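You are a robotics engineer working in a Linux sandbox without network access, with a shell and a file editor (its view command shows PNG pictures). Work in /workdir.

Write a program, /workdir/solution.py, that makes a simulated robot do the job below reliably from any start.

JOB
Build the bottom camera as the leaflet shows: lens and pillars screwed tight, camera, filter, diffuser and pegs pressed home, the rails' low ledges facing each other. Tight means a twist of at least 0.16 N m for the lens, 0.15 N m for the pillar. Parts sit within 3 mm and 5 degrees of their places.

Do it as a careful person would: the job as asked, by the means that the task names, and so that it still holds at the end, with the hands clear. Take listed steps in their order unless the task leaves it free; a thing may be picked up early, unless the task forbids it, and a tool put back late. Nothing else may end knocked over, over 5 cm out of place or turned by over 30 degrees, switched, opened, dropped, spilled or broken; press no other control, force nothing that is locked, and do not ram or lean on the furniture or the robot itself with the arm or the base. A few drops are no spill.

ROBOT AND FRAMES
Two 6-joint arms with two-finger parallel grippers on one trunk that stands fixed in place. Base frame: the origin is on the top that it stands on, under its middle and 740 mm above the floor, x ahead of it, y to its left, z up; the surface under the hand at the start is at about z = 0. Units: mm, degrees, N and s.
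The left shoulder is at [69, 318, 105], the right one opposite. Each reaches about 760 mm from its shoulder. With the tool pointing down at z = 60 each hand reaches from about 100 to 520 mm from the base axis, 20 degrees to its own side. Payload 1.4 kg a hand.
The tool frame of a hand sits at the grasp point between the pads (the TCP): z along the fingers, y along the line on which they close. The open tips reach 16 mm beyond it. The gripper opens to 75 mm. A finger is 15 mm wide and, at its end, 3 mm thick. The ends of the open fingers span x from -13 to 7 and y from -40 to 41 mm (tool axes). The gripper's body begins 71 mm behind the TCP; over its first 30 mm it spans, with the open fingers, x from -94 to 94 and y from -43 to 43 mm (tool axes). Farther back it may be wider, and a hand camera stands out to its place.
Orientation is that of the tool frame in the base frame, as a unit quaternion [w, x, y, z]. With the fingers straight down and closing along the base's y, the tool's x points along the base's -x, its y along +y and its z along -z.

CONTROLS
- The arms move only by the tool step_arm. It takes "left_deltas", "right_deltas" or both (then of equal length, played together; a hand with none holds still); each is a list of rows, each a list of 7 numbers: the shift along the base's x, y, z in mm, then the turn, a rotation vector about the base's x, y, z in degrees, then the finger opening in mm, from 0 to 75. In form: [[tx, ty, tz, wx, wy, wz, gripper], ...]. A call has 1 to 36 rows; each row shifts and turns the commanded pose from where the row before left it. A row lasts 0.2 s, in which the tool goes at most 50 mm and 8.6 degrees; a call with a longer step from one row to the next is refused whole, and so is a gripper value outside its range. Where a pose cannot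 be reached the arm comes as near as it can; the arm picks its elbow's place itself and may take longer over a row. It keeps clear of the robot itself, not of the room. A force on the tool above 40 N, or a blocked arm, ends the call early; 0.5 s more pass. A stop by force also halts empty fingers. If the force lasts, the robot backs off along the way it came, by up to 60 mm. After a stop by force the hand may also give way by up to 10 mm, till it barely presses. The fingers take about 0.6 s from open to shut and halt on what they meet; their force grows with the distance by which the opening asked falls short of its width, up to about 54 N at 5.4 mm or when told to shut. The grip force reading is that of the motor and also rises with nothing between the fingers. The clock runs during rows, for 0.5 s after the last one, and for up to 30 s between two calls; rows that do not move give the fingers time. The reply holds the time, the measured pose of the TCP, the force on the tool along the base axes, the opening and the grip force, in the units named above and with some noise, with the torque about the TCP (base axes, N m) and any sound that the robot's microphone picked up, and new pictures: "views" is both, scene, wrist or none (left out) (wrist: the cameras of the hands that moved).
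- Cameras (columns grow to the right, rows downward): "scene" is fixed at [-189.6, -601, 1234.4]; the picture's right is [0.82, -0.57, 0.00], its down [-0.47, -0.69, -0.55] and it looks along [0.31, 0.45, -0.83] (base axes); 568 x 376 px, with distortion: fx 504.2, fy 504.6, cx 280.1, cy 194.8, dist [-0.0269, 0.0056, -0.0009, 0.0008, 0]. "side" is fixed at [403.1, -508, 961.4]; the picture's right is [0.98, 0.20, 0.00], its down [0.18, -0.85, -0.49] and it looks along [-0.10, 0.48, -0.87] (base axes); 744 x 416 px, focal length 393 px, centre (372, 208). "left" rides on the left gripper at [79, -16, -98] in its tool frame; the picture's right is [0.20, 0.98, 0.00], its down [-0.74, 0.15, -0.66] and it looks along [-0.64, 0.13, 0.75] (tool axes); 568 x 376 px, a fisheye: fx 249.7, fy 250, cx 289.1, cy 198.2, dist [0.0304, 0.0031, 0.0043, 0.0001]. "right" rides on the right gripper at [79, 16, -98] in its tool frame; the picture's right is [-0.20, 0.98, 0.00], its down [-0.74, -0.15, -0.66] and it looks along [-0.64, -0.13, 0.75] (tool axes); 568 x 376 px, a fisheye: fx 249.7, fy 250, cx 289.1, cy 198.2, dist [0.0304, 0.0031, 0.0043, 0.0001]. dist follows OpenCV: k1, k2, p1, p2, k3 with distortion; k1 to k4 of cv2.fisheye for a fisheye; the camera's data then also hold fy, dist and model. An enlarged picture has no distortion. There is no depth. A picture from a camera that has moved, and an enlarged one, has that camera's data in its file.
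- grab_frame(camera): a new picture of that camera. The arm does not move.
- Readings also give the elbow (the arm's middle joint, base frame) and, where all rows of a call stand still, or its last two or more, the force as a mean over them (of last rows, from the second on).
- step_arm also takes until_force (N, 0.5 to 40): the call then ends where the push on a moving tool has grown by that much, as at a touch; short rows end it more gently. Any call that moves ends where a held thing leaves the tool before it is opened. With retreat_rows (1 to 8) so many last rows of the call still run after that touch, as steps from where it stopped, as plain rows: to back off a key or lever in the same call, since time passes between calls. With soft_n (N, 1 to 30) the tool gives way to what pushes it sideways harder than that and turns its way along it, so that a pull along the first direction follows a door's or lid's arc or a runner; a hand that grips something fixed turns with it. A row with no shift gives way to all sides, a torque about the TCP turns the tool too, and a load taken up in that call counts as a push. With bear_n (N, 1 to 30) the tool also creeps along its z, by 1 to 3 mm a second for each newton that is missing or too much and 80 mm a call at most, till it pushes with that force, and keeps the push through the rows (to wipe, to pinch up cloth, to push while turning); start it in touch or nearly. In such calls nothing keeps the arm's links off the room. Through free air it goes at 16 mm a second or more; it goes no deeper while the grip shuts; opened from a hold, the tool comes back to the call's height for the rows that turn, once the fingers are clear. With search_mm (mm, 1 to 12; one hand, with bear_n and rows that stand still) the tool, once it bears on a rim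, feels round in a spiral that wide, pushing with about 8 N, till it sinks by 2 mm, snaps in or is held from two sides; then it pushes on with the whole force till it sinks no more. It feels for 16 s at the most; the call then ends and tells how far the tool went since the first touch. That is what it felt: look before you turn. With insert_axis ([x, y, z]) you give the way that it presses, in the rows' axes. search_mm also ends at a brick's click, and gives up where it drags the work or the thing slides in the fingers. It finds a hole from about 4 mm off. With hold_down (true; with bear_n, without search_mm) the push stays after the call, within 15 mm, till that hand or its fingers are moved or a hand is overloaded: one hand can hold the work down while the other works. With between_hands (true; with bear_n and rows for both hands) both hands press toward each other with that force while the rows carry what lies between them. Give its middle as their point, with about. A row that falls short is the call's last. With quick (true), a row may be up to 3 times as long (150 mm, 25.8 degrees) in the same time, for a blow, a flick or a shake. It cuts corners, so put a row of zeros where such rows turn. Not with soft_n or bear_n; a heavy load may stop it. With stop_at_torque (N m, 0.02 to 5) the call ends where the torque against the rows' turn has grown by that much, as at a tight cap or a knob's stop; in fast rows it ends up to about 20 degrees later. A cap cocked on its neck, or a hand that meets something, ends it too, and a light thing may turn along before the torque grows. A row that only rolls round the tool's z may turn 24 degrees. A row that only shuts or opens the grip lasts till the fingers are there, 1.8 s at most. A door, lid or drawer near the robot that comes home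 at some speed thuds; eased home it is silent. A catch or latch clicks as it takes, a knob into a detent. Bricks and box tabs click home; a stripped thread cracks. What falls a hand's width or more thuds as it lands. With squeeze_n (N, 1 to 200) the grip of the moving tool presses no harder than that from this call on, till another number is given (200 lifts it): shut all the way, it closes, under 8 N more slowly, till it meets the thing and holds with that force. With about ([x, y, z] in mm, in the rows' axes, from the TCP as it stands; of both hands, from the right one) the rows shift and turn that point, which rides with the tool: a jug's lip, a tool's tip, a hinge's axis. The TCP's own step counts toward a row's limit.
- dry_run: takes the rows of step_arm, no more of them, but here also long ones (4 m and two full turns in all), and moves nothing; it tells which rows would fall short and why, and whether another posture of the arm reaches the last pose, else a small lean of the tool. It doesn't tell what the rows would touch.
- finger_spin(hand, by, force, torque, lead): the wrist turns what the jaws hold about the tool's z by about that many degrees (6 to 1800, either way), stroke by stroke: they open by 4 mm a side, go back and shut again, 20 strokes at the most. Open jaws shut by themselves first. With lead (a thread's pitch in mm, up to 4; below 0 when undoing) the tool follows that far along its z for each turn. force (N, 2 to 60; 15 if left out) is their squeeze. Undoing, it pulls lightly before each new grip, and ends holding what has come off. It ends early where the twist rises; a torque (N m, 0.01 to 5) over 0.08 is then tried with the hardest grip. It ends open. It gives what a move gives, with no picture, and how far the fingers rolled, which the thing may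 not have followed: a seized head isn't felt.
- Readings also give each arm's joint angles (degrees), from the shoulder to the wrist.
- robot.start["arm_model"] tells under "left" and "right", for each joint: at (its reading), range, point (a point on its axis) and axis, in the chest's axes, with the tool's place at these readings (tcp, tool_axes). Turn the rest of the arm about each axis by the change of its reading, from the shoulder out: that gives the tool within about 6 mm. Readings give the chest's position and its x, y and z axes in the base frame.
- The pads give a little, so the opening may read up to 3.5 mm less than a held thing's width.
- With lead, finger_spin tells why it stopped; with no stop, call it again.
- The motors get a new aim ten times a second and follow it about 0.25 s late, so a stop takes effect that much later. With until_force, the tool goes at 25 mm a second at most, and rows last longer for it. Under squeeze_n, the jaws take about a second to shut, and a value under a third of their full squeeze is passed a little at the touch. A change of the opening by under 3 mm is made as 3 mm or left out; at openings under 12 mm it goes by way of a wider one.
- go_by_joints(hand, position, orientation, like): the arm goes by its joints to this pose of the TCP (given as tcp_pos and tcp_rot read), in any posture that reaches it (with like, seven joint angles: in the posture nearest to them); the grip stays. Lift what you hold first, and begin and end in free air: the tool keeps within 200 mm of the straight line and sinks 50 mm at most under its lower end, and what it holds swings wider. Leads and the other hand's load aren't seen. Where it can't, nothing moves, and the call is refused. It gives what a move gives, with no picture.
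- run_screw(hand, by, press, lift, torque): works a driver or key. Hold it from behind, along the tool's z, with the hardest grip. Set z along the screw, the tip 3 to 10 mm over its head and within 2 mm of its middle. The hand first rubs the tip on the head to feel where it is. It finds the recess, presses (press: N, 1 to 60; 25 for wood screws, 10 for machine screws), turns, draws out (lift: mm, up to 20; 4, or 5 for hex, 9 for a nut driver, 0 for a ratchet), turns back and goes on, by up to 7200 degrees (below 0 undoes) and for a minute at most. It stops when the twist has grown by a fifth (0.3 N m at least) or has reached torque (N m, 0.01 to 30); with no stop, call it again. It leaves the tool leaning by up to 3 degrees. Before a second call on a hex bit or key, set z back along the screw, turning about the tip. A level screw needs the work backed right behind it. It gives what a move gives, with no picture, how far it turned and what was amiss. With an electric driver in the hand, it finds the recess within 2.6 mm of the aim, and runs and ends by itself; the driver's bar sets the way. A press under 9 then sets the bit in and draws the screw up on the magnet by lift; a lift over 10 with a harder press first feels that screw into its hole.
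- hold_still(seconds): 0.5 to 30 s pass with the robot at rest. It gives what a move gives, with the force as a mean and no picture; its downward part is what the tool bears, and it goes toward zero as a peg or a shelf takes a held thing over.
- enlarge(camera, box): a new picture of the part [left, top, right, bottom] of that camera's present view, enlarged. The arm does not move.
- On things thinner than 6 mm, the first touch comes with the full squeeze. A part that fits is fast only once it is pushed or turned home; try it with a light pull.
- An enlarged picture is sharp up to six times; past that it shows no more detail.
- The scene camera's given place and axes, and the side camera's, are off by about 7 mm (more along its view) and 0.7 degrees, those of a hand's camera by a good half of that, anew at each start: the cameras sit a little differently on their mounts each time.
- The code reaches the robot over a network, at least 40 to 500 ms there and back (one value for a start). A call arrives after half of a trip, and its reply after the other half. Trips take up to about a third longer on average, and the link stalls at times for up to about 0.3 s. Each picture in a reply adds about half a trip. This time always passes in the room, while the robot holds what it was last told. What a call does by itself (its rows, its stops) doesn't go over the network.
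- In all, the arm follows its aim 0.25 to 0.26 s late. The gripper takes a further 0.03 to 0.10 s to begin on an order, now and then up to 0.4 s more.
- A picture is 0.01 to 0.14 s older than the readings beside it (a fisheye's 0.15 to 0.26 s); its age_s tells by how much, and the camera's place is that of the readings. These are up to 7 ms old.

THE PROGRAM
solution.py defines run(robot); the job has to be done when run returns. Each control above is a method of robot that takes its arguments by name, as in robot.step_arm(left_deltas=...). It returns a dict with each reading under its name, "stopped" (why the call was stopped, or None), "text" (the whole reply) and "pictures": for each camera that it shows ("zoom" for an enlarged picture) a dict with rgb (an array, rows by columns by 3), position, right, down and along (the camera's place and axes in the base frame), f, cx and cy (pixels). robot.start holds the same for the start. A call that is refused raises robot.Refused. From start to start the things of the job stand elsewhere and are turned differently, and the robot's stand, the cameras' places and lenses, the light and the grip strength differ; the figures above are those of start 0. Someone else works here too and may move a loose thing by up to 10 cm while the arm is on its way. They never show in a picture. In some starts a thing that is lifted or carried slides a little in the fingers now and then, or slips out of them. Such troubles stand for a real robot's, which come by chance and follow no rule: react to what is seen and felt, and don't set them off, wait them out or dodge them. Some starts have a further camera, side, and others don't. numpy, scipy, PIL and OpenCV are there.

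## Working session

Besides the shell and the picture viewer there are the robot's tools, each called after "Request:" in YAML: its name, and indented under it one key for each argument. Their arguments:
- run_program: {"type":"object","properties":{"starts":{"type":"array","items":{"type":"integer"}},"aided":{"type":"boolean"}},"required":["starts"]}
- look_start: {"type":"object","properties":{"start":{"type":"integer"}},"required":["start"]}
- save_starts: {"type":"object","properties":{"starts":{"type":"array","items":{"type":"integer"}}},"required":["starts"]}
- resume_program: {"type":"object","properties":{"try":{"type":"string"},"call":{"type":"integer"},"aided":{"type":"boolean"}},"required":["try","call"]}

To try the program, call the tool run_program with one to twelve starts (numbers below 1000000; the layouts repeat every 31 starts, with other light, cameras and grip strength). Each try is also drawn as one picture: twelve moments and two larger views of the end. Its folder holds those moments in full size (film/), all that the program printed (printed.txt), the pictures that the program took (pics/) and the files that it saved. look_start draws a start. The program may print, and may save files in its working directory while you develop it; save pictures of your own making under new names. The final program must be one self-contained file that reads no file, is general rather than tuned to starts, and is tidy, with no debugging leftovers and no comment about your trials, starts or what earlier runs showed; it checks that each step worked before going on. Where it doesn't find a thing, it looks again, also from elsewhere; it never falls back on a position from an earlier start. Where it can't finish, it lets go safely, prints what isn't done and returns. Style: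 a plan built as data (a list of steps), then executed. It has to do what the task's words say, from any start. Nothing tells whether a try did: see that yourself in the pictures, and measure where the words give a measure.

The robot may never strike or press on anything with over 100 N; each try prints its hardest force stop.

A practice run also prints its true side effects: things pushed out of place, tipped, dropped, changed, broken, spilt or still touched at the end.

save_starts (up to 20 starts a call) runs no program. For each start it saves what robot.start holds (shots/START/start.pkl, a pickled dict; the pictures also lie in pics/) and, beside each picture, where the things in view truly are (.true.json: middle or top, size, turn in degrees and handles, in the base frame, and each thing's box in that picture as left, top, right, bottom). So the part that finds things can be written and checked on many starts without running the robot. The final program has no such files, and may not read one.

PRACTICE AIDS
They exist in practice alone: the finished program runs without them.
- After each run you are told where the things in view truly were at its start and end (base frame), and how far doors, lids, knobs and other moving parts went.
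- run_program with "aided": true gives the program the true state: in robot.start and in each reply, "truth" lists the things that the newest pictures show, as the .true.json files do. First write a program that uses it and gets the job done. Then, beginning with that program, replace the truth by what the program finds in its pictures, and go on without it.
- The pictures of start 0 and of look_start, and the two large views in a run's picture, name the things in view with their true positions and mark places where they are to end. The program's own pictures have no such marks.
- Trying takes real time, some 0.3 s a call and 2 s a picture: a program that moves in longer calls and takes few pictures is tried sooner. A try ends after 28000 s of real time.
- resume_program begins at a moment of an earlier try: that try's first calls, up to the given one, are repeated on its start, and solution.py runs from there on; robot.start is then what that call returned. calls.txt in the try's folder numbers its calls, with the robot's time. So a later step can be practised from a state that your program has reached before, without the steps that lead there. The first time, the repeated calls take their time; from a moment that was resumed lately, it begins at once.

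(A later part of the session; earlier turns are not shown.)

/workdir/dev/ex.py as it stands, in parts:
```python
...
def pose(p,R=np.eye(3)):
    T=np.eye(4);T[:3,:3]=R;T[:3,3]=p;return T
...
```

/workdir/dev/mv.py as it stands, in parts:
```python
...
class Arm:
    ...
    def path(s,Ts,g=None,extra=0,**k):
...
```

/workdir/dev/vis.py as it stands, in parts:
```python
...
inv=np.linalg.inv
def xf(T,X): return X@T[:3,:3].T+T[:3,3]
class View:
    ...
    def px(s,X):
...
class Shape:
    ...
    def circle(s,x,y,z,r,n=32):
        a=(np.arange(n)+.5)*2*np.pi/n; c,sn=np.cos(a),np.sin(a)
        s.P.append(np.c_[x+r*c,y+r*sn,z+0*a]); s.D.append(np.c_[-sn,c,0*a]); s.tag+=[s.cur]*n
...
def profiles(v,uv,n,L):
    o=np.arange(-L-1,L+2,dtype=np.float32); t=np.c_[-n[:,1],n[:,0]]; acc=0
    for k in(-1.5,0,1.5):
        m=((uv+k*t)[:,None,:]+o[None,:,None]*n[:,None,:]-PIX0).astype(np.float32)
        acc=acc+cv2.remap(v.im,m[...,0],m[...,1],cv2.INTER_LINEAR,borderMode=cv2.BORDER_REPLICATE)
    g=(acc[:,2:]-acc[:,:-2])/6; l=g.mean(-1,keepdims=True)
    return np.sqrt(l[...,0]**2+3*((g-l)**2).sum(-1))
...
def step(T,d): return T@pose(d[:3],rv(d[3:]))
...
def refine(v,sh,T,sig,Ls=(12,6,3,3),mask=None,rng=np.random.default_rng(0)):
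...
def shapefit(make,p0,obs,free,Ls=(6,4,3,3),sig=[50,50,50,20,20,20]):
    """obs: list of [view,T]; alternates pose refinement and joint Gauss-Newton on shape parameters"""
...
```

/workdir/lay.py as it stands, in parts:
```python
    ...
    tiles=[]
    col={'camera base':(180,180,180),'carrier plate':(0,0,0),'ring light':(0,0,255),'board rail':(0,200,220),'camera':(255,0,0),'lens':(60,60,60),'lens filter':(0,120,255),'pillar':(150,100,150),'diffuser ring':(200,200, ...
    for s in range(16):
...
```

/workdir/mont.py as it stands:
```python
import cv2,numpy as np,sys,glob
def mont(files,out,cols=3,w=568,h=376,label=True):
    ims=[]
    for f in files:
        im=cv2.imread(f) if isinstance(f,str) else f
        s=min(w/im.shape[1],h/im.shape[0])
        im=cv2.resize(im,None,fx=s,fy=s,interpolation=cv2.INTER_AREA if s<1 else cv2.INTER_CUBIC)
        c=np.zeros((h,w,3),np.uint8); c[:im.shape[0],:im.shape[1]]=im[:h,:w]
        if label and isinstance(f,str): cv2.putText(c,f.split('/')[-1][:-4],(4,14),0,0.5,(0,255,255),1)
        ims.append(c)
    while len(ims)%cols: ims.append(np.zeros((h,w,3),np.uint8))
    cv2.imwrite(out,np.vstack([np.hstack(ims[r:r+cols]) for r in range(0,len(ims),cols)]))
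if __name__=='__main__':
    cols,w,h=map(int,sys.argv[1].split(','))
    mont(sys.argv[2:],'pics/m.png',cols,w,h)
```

View /workdir/pics/m.png

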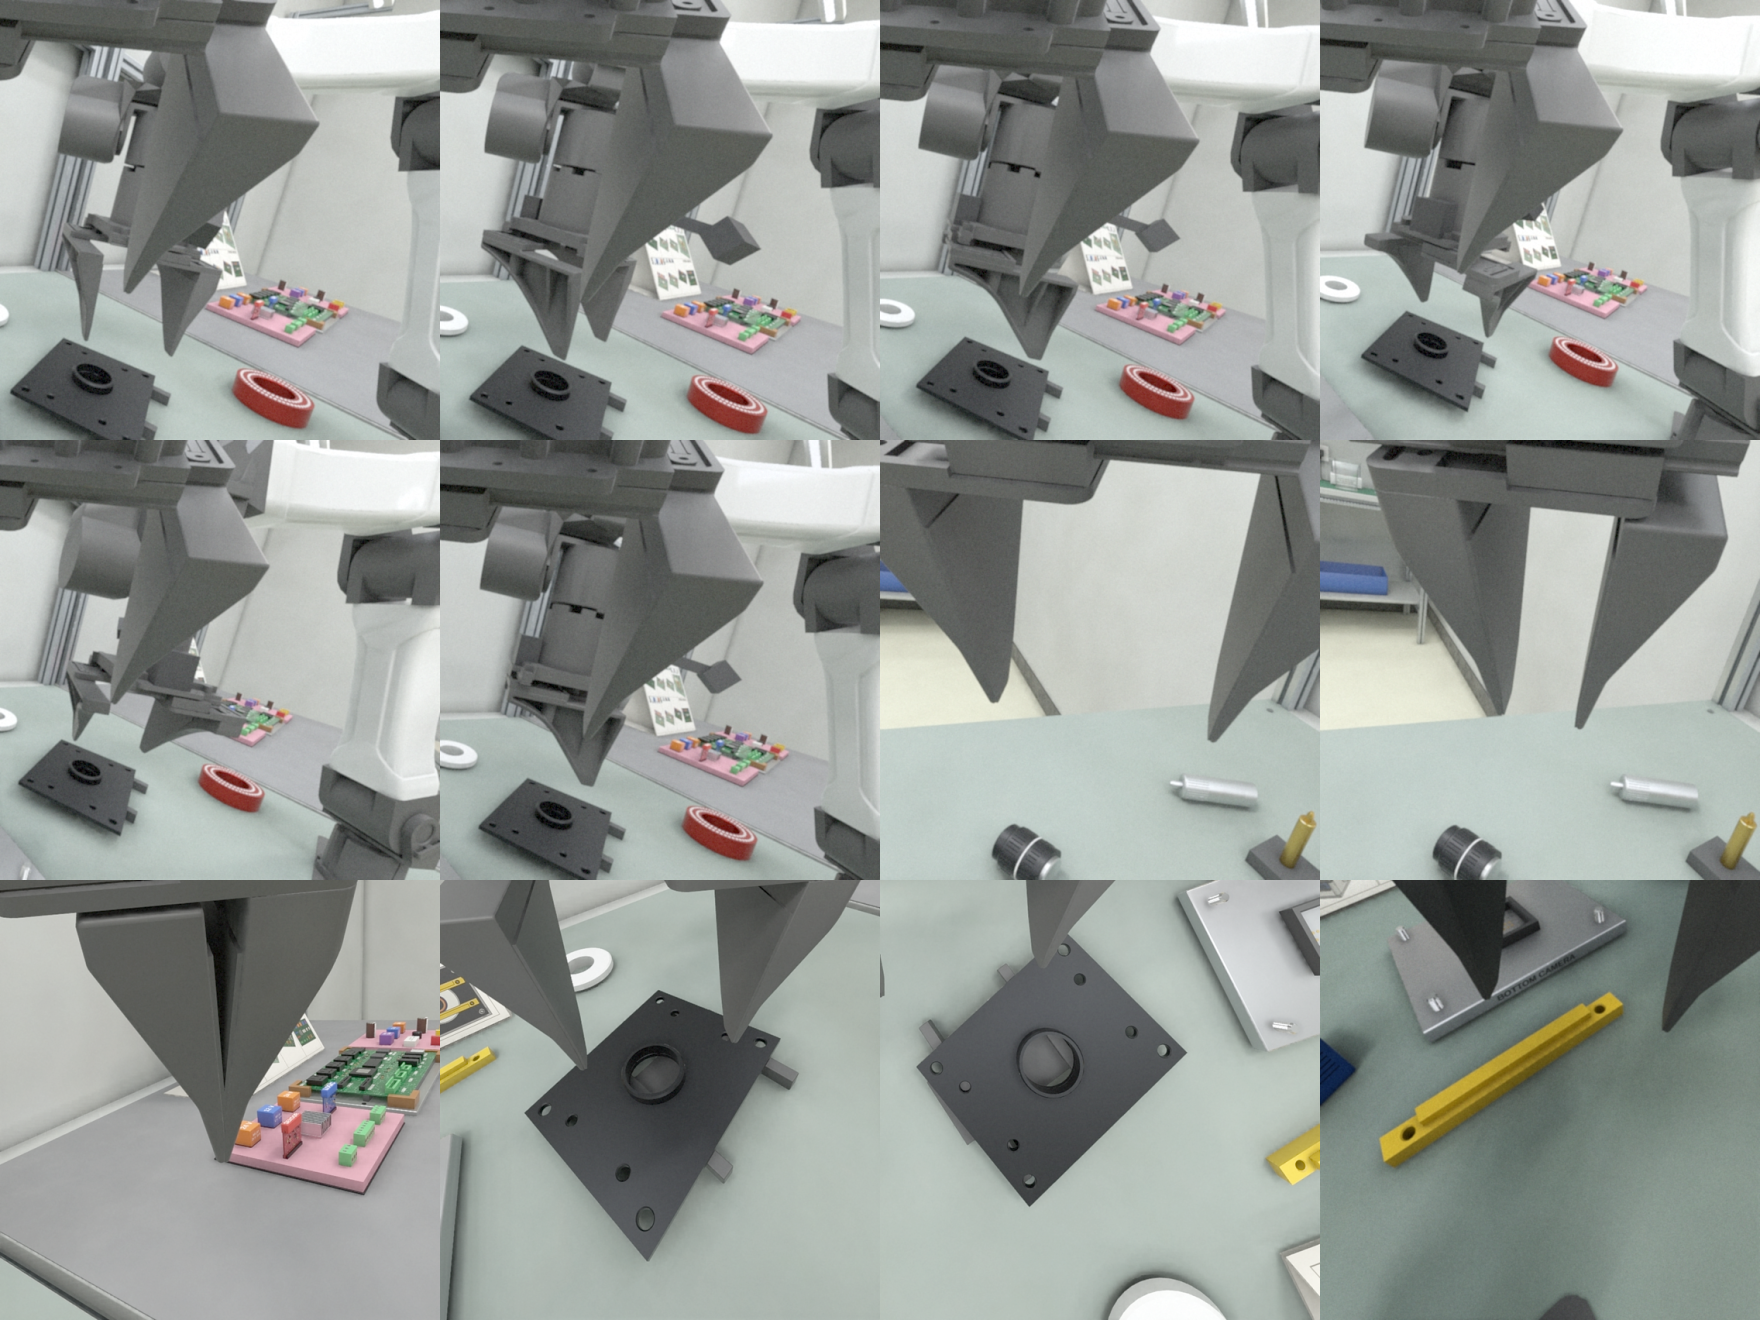

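```bash
cd /workdir; export OMP_NUM_THREADS=1 OPENBLAS_NUM_THREADS=1; cat > dev/shp.py <<'EOF'
from vis import *
EX,EY,EZ=np.eye(3)
class Shape:
    def __init__(s): s.solids=[]; s.E=[]; s.cones=[]
    def add(s,P,D,A,B,rho=0,wa=99,wb=99,crease=True):
        n=len(P); f=lambda v:np.broadcast_to(np.array(v,float),(n,3))
        s.E.append(np.c_[P,f(D),f(A),f(B),np.tile([rho,wa,wb,crease],(n,1))])
    def line(s,a,b,n,A,B,**k):
        a,b=np.array(a,float),np.array(b,float); t=((np.arange(n)+.5)/n*.92+.04)[:,None]
        s.add(a+(b-a)*t,(b-a)/np.linalg.norm(b-a),A,B,**k)
    def rim(s,x,y,z,r,n,A,B,rho=0,**k):
        a=(np.arange(n)+.5)*2*np.pi/n; u=np.c_[np.cos(a),np.sin(a),0*a]; A,B=u*A[0]+EZ*A[1],u*B[0]+EZ*B[1]
        s.add([x,y,z]+r*u-rho*(A+B),np.cross(EZ,u),A,B,rho,**k)
    def box(s,lo,hi,n=(0,0,0),rho=0,crease=True,bottom=True):
        lo,hi=np.array(lo,float),np.array(hi,float); s.solids.append(('box',lo+.4*rho,hi-.4*rho)); c,h=(lo+hi)/2,(hi-lo)/2; I=np.eye(3)
        for i in range(3):
            j,k=(i+1)%3,(i+2)%3
            for a in(-1,1):
                for b in(-1,1):
                    m=c+I[j]*a*(h[j]-rho)+I[k]*b*(h[k]-rho)
                    if n[i] and(bottom or i==2 or m[2]>c[2]): s.line(m-I[i]*(h[i]-rho),m+I[i]*(h[i]-rho),n[i],I[j]*a,I[k]*b,rho=rho,wa=2*h[k],wb=2*h[j],crease=crease)
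    def cyl(s,x,y,r,z0,z1,n=0,nz=0,ri=0,rho=0,top=True,bottom=True,crease=True,r1=None):
        r1=r if r1 is None else r1
        s.solids.append(('cyl',x,y,min(r,r1)-.3*rho,z0+.3*rho,z1-.3*rho,ri))
        for z,up,use,rr in((z0,-1,bottom,r),(z1,1,top,r1)):
            if n and use:
                s.rim(x,y,z,rr,n,(1,0),(0,up),rho,wa=z1-z0,wb=rr-ri,crease=crease)
                if ri: s.rim(x,y,z,ri,n,(-1,0),(0,up),0,wa=z1-z0,wb=rr-ri)
        if nz: s.cones.append((x,y,r,r1,z0+rho,z1-rho,nz))
    def edges(s,eye,f=600):
        E=np.vstack(s.E); P,D,A,B=E[:,:3].copy(),E[:,3:6],E[:,6:9],E[:,9:12]; rho,wa,wb,cr=E[:,12:].T
        v=eye-P; d=np.linalg.norm(v,axis=1); v=v/d[:,None]; a,b=(A*v).sum(1),(B*v).sum(1)
        sil=a*b<0; o=np.cross(v,D); o/=np.linalg.norm(o,axis=1)[:,None]+1e-9; o*=np.sign((o*(A+B)).sum(1))[:,None]
        P+=rho[:,None]*np.where(sil[:,None],o,(A+B)*.707)
        ok=sil|((cr>0)&(np.minimum(a*wa,b*wb)*f/d>3)); P,D,ok=[P],[D],[ok]
        for x,y,r0,r1,z0,z1,n in s.cones:
            e=eye[:2]-(x,y); k=(r1-r0)/(z1-z0); c=(r0+(eye[2]-z0)*k)/np.linalg.norm(e); z=z0+(z1-z0)*((np.arange(n)+.5)/n*.9+.05); r=r0+k*(z-z0)
            for sg in(-1,1):
                t=np.arctan2(e[1],e[0])+sg*np.arccos(np.clip(c,-1,1)); u=np.array([np.cos(t),np.sin(t),0])
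                P.append([x,y,0]+r[:,None]*u+z[:,None]*EZ); D.append(np.tile(EZ+k*u,(n,1))); ok.append(np.full(n,abs(c)<1))
        return np.vstack(P),np.vstack(D),np.concatenate(ok)
    hidden=Shape.hidden
def base(h=12,sx=72,sy=54,sr=4,sh=26,o=28.2,i=22.7,oh=22,rho=1,L=88,W=70):
    s=Shape(); s.box((-L,-W,0),(L,W,h),(24,20,0),rho,False)
    for a in(-1,1):
        for b in(-1,1): s.cyl(a*sx,b*sy,sr,h,sh-2,0,4); s.cyl(a*sx,b*sy,sr,sh-2,sh,8,0,r1=sr-1.2,bottom=False)
        s.box((min(a*i,a*o),-o,h),(max(a*i,a*o),o,oh)); s.box((-o,min(a*i,a*o),h),(o,max(a*i,a*o),oh))
        for u,w in((EX,EY),(EY,EX)):
            for r,sg in((o,1),(i,-1)):
                for z in(h,oh): s.line(u*a*r-w*r+z*EZ,u*a*r+w*r+z*EZ,8,u*a*sg,EZ,wa=oh-h if z==oh else 99,wb=o-i if z==oh else 99)
    return s
def camera(w=22,h=40,rho=2,ro=16,ri=12.9,top=45):
    s=Shape(); s.box((-w,-w,0),(w,w,h),(10,10,10),rho,False); s.cyl(0,0,ro,h,top,32,0,ri,bottom=False); s.rim(0,0,h,ro,32,(1,0),(0,1)); return s
def lens(rt=12.4,zt=4,r=17,zb=40,rf=15,top=48,w0=20,w1=21.5,rg=13):
    s=Shape(); s.cyl(0,0,rt,0,zt,24,0,top=False); s.cyl(0,0,r,zt,zb,32,12); s.cyl(0,0,rf,zb,top,32,3,bottom=False)
    for z in(w0,w1): s.rim(0,0,z,r,32,(1,0),(1,0))
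    s.rim(0,0,top,rg,24,(0,1),(0,1)); return s
def filt(r=19,h=12,rg=15,rho=.8):
    s=Shape(); s.cyl(0,0,r,0,h,40,4,rho=rho,crease=False); s.rim(0,0,h,rg,32,(0,1),(0,1)); return s
def pillar(r=13,h=80,rp=3.5,zp=89,rt=2,top=93,rho=.7,rh=4):
    s=Shape(); s.cyl(0,0,r,0,h,32,24,rho=rho); s.cyl(0,0,rp,h,zp,0,5); s.cyl(0,0,rp,zp,top,10,3,r1=rt,bottom=False); s.rim(0,0,0,rh,12,(0,-1),(0,-1)); return s
def peg(r=7,z0=8,h=58,rp=3,zp=63,rt=1.7,top=67,rho=.6):
    s=Shape(); s.cyl(0,0,r,z0,h,20,20,rho=rho,crease=False); s.cyl(0,0,rp,h,zp,0,3); s.cyl(0,0,rp,zp,top,10,3,r1=rt,bottom=False,crease=False); return s
def plate(L=84,W=66,t=8,ro=25,ri=22,top=16,cx=72,cy=54,cr=5,px=66,py=30,pr=4.5):
    s=Shape(); s.box((-L,-W,0),(L,W,t),(24,20,0)); s.cyl(0,0,ro,t,top,32,0,ri,bottom=False); s.rim(0,0,t,ro,32,(1,0),(0,1))
    for a in(-1,1):
        for b in(-1,1): s.rim(a*cx,b*cy,t,cr,12,(-1,0),(0,1)); s.rim(a*px,b*py,t,pr,12,(-1,0),(0,1))
    return s
def ring(r=46,ri=26,h=28):
    s=Shape(); s.cyl(0,0,r,0,h,64,6,ri); return s
def diffuser(r=46,ri=21,z=10,h=16,rs=25.5):
    s=Shape(); s.cyl(0,0,r,z,h,64,0); s.solids.pop(); s.solids.append(('cyl',0,0,r,z,h,ri)); s.cyl(0,0,rs,0,z,0,0,ri); s.rim(0,0,h,ri,48,(-1,0),(0,1)); s.rim(0,0,0,ri,48,(-1,0),(0,-1)); s.rim(0,0,0,rs,48,(1,0),(0,-1)); return s
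def rail(L=78,w=7,h=10,l=58,y0=-1,y1=7,top=16,hx=66,hr=3.5):
    s=Shape(); s.box((-L,-w,0),(L,w,h),(30,4,3)); s.box((-l,y0,h),(l,y1,top),(24,3,0),bottom=False)
    for a in(-1,1): s.rim(a*hx,0,h,hr,12,(-1,0),(0,1))
    return s
MAKE={'camera base':base,'camera':camera,'lens':lens,'lens filter':filt,'pillar':pillar,'brass peg':peg,'carrier plate':plate,'ring light':ring,'diffuser ring':diffuser,'board rail':rail}
def truepose(t):
    R=Rz(t['yaw'])@rv([0,90 if t['tilt']>45 else 0,0]); return pose(np.array(t['centre'])-R[:,2]*t['size'][2]/2,R)
def observe(v,sh,T,L,mask=None):
    eye=inv(T)[:3,3]; P,D,ok=sh.edges(eye,v.f[0]); X=xf(T,P); uv=v.px(X); t=v.px(X+.1*D@T[:3,:3].T)-uv
    tl=np.linalg.norm(t,axis=1); n=np.c_[t[:,1],-t[:,0]]/(tl[:,None]+1e-12)
    ok=ok&~sh.hidden(eye,P)&(X[:,2]>15)&(uv[:,0]>3)&(uv[:,0]<v.W-4)&(uv[:,1]>3)&(uv[:,1]<v.H-4)
    if mask is not None: ok&=~mask(X)
    i=np.flatnonzero(ok)
    if len(i)<5: return None
    return i,P[i],uv[i],n[i],profiles(v,uv[i],n[i],L)
import vis; vis.observe=observe
def draw(v,sh,T,im=None,col=(0,0,255),gam=1):
    if im is None: im=(255*(v.rgb[:,:,::-1]/255.)**gam).astype(np.uint8).copy()
    o=observe(v,sh,T,2)
    for u in (o[2] if o else []): cv2.circle(im,tuple((u*16).astype(int)),22,col,-1,cv2.LINE_AA,4)
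    return im
def vec(E): return np.r_[E[:3,3],vr(E[:3,:3])]
def skew(p): return np.array([[0,-p[2],p[1]],[p[2],0,-p[0]],[-p[1],p[0],0]])
def Ad(T):
    R=T[:3,:3]; return np.block([[R,skew(T[:3,3])@R*np.pi/180],[np.zeros((3,3)),R]])
EOF
cat > /tmp/t.py <<'EOF'
import sys; sys.path.insert(0,'/workdir/dev'); sys.path.insert(0,'/workdir')
from shp import *
from mont import mont
st,rec=pickle.load(open(f'runs/006_start0/rec.pkl','rb'))
cal={'left':([1.1,4.41,-12.84,-.52,-.33,-.31],[1.19,-.6,1.31,-4.73,-1.28,-2.25]),'right':([-.92,1.11,8.,.42,.01,.11],[-.2,.39,.59,.26,.86,-.33])}
K={h:Kin(st['arm_model'][h],np.array([0,0,105.])) for h in cal}
obs=[];ims=[]
for j,(n,k,r,_) in enumerate(rec):
    if n=='part':
        h=k['hand']; v=View(rec[j+1][2]['pictures']['zoom']); M=tcp(rec[j-1][2],h); q=K[h].ik(M)
        C=K[h].fk(q+cal[h][1])@step(inv(M)@v.T,np.array(cal[h][0])); sh=MAKE[r['name']](); T=inv(C)@truepose(r)
        if r['name']=='board rail' and len(sys.argv)>1: T=T@pose([0,0,0],Rz(180))
        T,qq,_=refine(v,sh,T,[3,3,3,.7,.7,.7],(25,12,6,4))
        obs.append([v,T,qq,h,r,M])
for n in MAKE:
    o=[x for x in obs if x[4]['name']==n]; print(n,np.array([x[2] for x in o])); x=max(o,key=lambda x:x[2]); ims.append(draw(x[0],MAKE[n](),x[1],gam=.7)[::-1,::-1])
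pickle.dump(obs,open('/tmp/obs6.pkl','wb'))
mont(ims[1:],'pics/m.png',3,500,500)
EOF
python3 /tmp/t.py
```

```text
camera base [0.4  0.4  0.58 0.39 0.52 0.4  0.51]
camera [0.25 0.17 0.23 0.18 0.25 0.16 0.17]
lens [0.17 0.15 0.11 0.16 0.15 0.11 0.14]
lens filter [0.12 0.09 0.16 0.14 0.09 0.07 0.11]
pillar [0.39 0.22 0.29 0.23 0.22 0.22 0.22]
brass peg [0.11 0.12 0.19 0.08 0.14 0.16 0.12]
carrier plate [0.53 0.41 0.42 0.53 0.5  0.52 0.56]
ring light [0.16 0.17 0.17 0.76 0.69 0.18 0.19]
diffuser ring [0.34 0.29 0.38 0.4  0.16 0.37 0.06]
board rail [0.45 0.26 0.45 0.49 0.25 0.21 0.24]
```

View /workdir/pics/m.png

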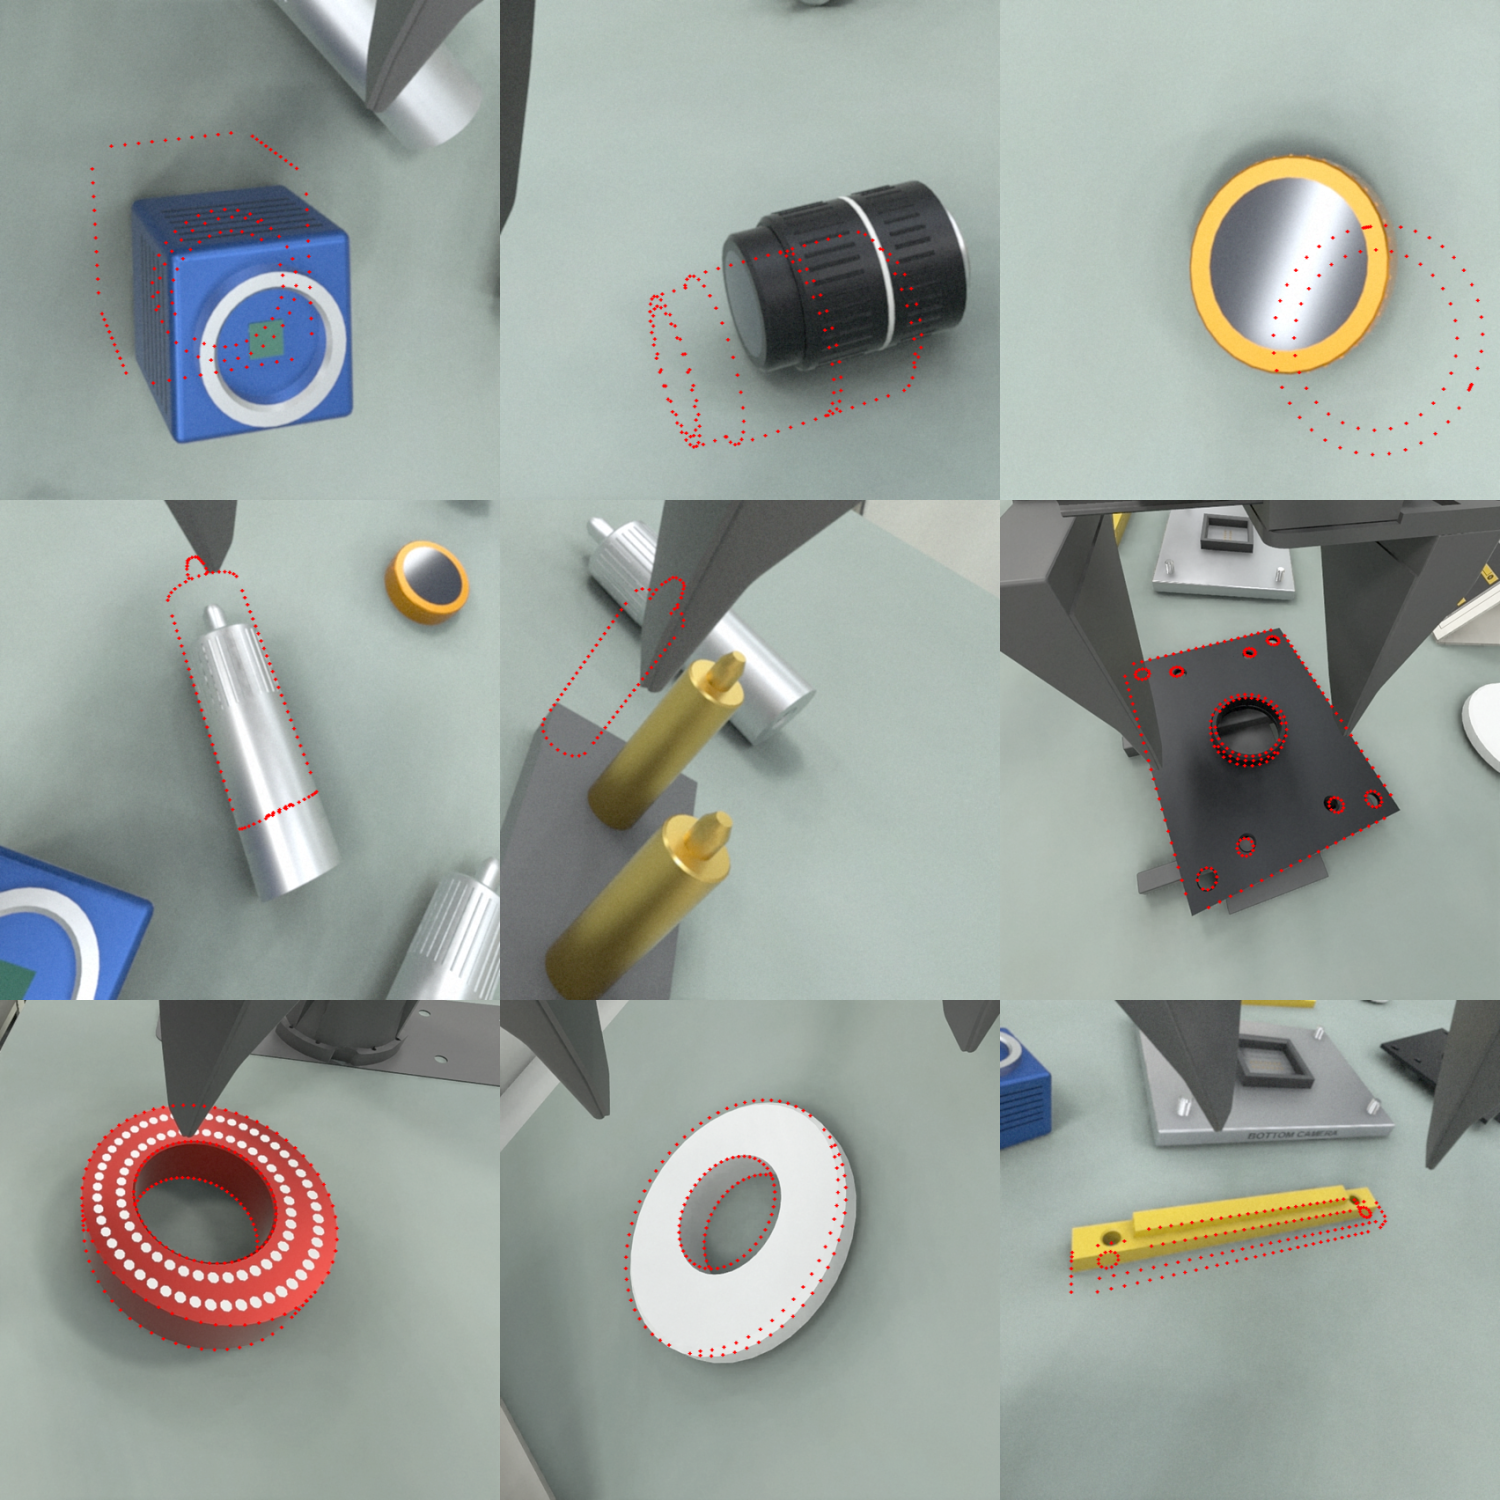

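```bash
cd /workdir; export OMP_NUM_THREADS=1 OPENBLAS_NUM_THREADS=1; cat >> dev/shp.py <<'EOF'
def search(v,sh,T,sig,K=3000,rng=np.random.default_rng(0),top=4,scale=None):
    eye=inv(T)[:3,3]; P,D,ok=sh.edges(eye,v.f[0]); ok&=~sh.hidden(eye,P); P,D=P[ok],D[ok]
    k=max(1,len(P)//80); P,D=P[::k],D[::k]
    sc=scale or min(1,1.0/(v.f[0]/np.linalg.norm(eye))); im=cv2.resize(v.im,None,fx=sc,fy=sc,interpolation=cv2.INTER_AREA)
    gx,gy=cv2.Sobel(im,-1,1,0)/8,cv2.Sobel(im,-1,0,1)/8; f=lambda g:np.sqrt(g.mean(-1)**2+3*((g-g.mean(-1,keepdims=True))**2).sum(-1))
    G=[f(gx*np.cos(a)+gy*np.sin(a)) for a in np.arange(8)*np.pi/8]; maps=[]
    for a in range(8):
        m=np.clip((G[a]-G[a-4]-1)/6,0,1).astype(np.float32); m=cv2.GaussianBlur(cv2.dilate(m,np.ones((3,3))),(0,0),1.5); m[[0,-1]]=0; m[:,[0,-1]]=0; maps.append(m)
    maps=np.array(maps); c=np.zeros((1,6)); sig=np.array(sig,float); H,W=im.shape[:2]
    for s_ in(1,.35,.15):
        d=c[rng.integers(len(c),size=K)]+rng.normal(size=(K,6))*sig*s_; d[:len(c)]=c
        R=T[:3,:3]@Rot.from_rotvec(d[:,3:],degrees=True).as_matrix(); X=P@R.transpose(0,2,1)+xf(T,d[:,:3])[:,None]
        uv=v.px(X); t=v.px(X+.1*D@R.transpose(0,2,1))-uv; b=np.round((np.arctan2(t[...,1],t[...,0])+np.pi/2)/np.pi*8).astype(int)%8; uv=(uv+.5)*sc-.5
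        s=maps[b,np.clip(uv[...,1].round(),0,H-1).astype(int),np.clip(uv[...,0].round(),0,W-1).astype(int)].mean(1)
        c=d[np.argsort(-s)[:30]]; K=1000
    return [step(T,x) for x in c[:top]]
EOF
cat > /tmp/t.py <<'EOF'
import sys,inspect; sys.path.insert(0,'/workdir/dev'); sys.path.insert(0,'/workdir')
from shp import *
from mont import mont
obs=pickle.load(open('/tmp/obs6.pkl','rb')); ims=[]; PAR={}
FREE={'camera base':'h sx sy sr sh o i oh W','camera':'h rho ro ri top','lens':'rt zt zb rf w0 w1 rg','lens filter':'h rg rho','pillar':'h rp zp rt top rh','brass peg':'z0 h rp zp rt','carrier plate':'W t ro ri cx cy cr px py pr','ring light':'ri h','diffuser ring':'ri z rs','board rail':'w h l y0 hx hr top'}
for n,mk in MAKE.items():
    p={k:x.default for k,x in inspect.signature(mk).parameters.items()}; O=[x for x in obs if x[4]['name']==n]
    for rnd in range(2):
        sh=mk(**p)
        for x in O:
            v=x[0]; sig=[8,8,8,2,2,2] if rnd==0 else [2,2,2,1,1,1]
            Ts=[x[1]]+([x[1]@pose([0,0,0],Rz(180))] if n=='board rail' else [])
            x[1],x[2],_=max((refine(v,sh,c,[3,3,3,1,1,1],(12,8,4)) for T in Ts for c in search(v,sh,T,sig,top=2)),key=lambda r:r[1])
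        p,s=shapefit(mk,p,O,FREE[n].split(),Ls=(12,8,6,4) if rnd==0 else (6,4,3),sig=[5,5,5,1,1,1])
    sh=mk(**p)
    for x in O: x[1],x[2],_=refine(x[0],sh,x[1],[3,3,3,1,1,1],(3,))
    print(n,np.array([x[2] for x in O]),{k:round(float(x),2) for k,x in p.items()}); PAR[n]=p
    x=max(O,key=lambda x:x[2]); ims.append(draw(x[0],sh,x[1],gam=.7)[::-1,::-1])
pickle.dump((obs,PAR),open('/tmp/obs6b.pkl','wb'))
mont(ims[1:],'pics/m.png',3,500,500)
EOF
time python3 /tmp/t.py
```

```text
camera base [0.84 0.78 0.84 0.86 0.75 0.81 0.78] {'h': 14.13, 'sx': 72.46, 'sy': 54.51, 'sr': 3.98, 'sh': 26.14, 'o': 28.25, 'i': 22.65, 'oh': 23.24, 'rho': 1.0, 'L': 88.0, 'W': 69.72}
camera [0.53 0.6  0.52 0.68 0.71 0.69 0.47] {'w': 22.0, 'h': 39.67, 'rho': 1.92, 'ro': 16.76, 'ri': 12.93, 'top': 44.25}
lens [0.59 0.54 0.61 0.47 0.7  0.51 0.47] {'rt': 11.53, 'zt': 4.09, 'r': 17.0, 'zb': 40.1, 'rf': 14.73, 'top': 48.0, 'w0': 20.81, 'w1': 22.07, 'rg': 11.97}
lens filter [0.9  0.91 0.78 0.5  0.86 0.9  0.94] {'r': 19.0, 'h': 12.89, 'rg': 14.93, 'rho': 1.4}
pillar [0.76 0.29 0.73 0.71 0.67 0.59 0.42] {'r': 13.0, 'h': 79.32, 'rp': 3.64, 'zp': 89.94, 'rt': 2.26, 'top': 92.99, 'rho': 0.7, 'rh': 2.98}
brass peg [0.99 0.91 0.93 0.82 1.   0.97 0.8 ] {'r': 7.0, 'z0': 6.88, 'h': 57.98, 'rp': 3.02, 'zp': 63.64, 'rt': 1.63, 'top': 67.0, 'rho': 0.6}
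carrier plate [0.68 0.74 0.66 0.75 0.6  0.67 0.69] {'L': 84.0, 'W': 65.84, 't': 5.1, 'ro': 24.84, 'ri': 21.31, 'top': 16.0, 'cx': 71.97, 'cy': 53.93, 'cr': 4.57, 'px': 64.25, 'py': 28.34, 'pr': 4.41}
ring light [0.7  0.82 0.8  0.83 0.77 0.6  0.82] {'r': 46.0, 'ri': 26.18, 'h': 28.13}
diffuser ring [0.7  0.61 0.59 0.67 0.6  0.64 0.59] {'r': 46.0, 'ri': 21.56, 'z': 7.84, 'h': 16.0, 'rs': 25.5}
board rail [0.98 0.97 0.99 0.95 0.68 0.93 0.67] {'L': 78.0, 'w': 7.09, 'h': 9.47, 'l': 55.9, 'y0': -2.55, 'y1': 7.0, 'top': 15.45, 'hx': 63.91, 'hr': 3.4}
real	1m0.664s
user	0m51.579s
sys	0m8.891s
```

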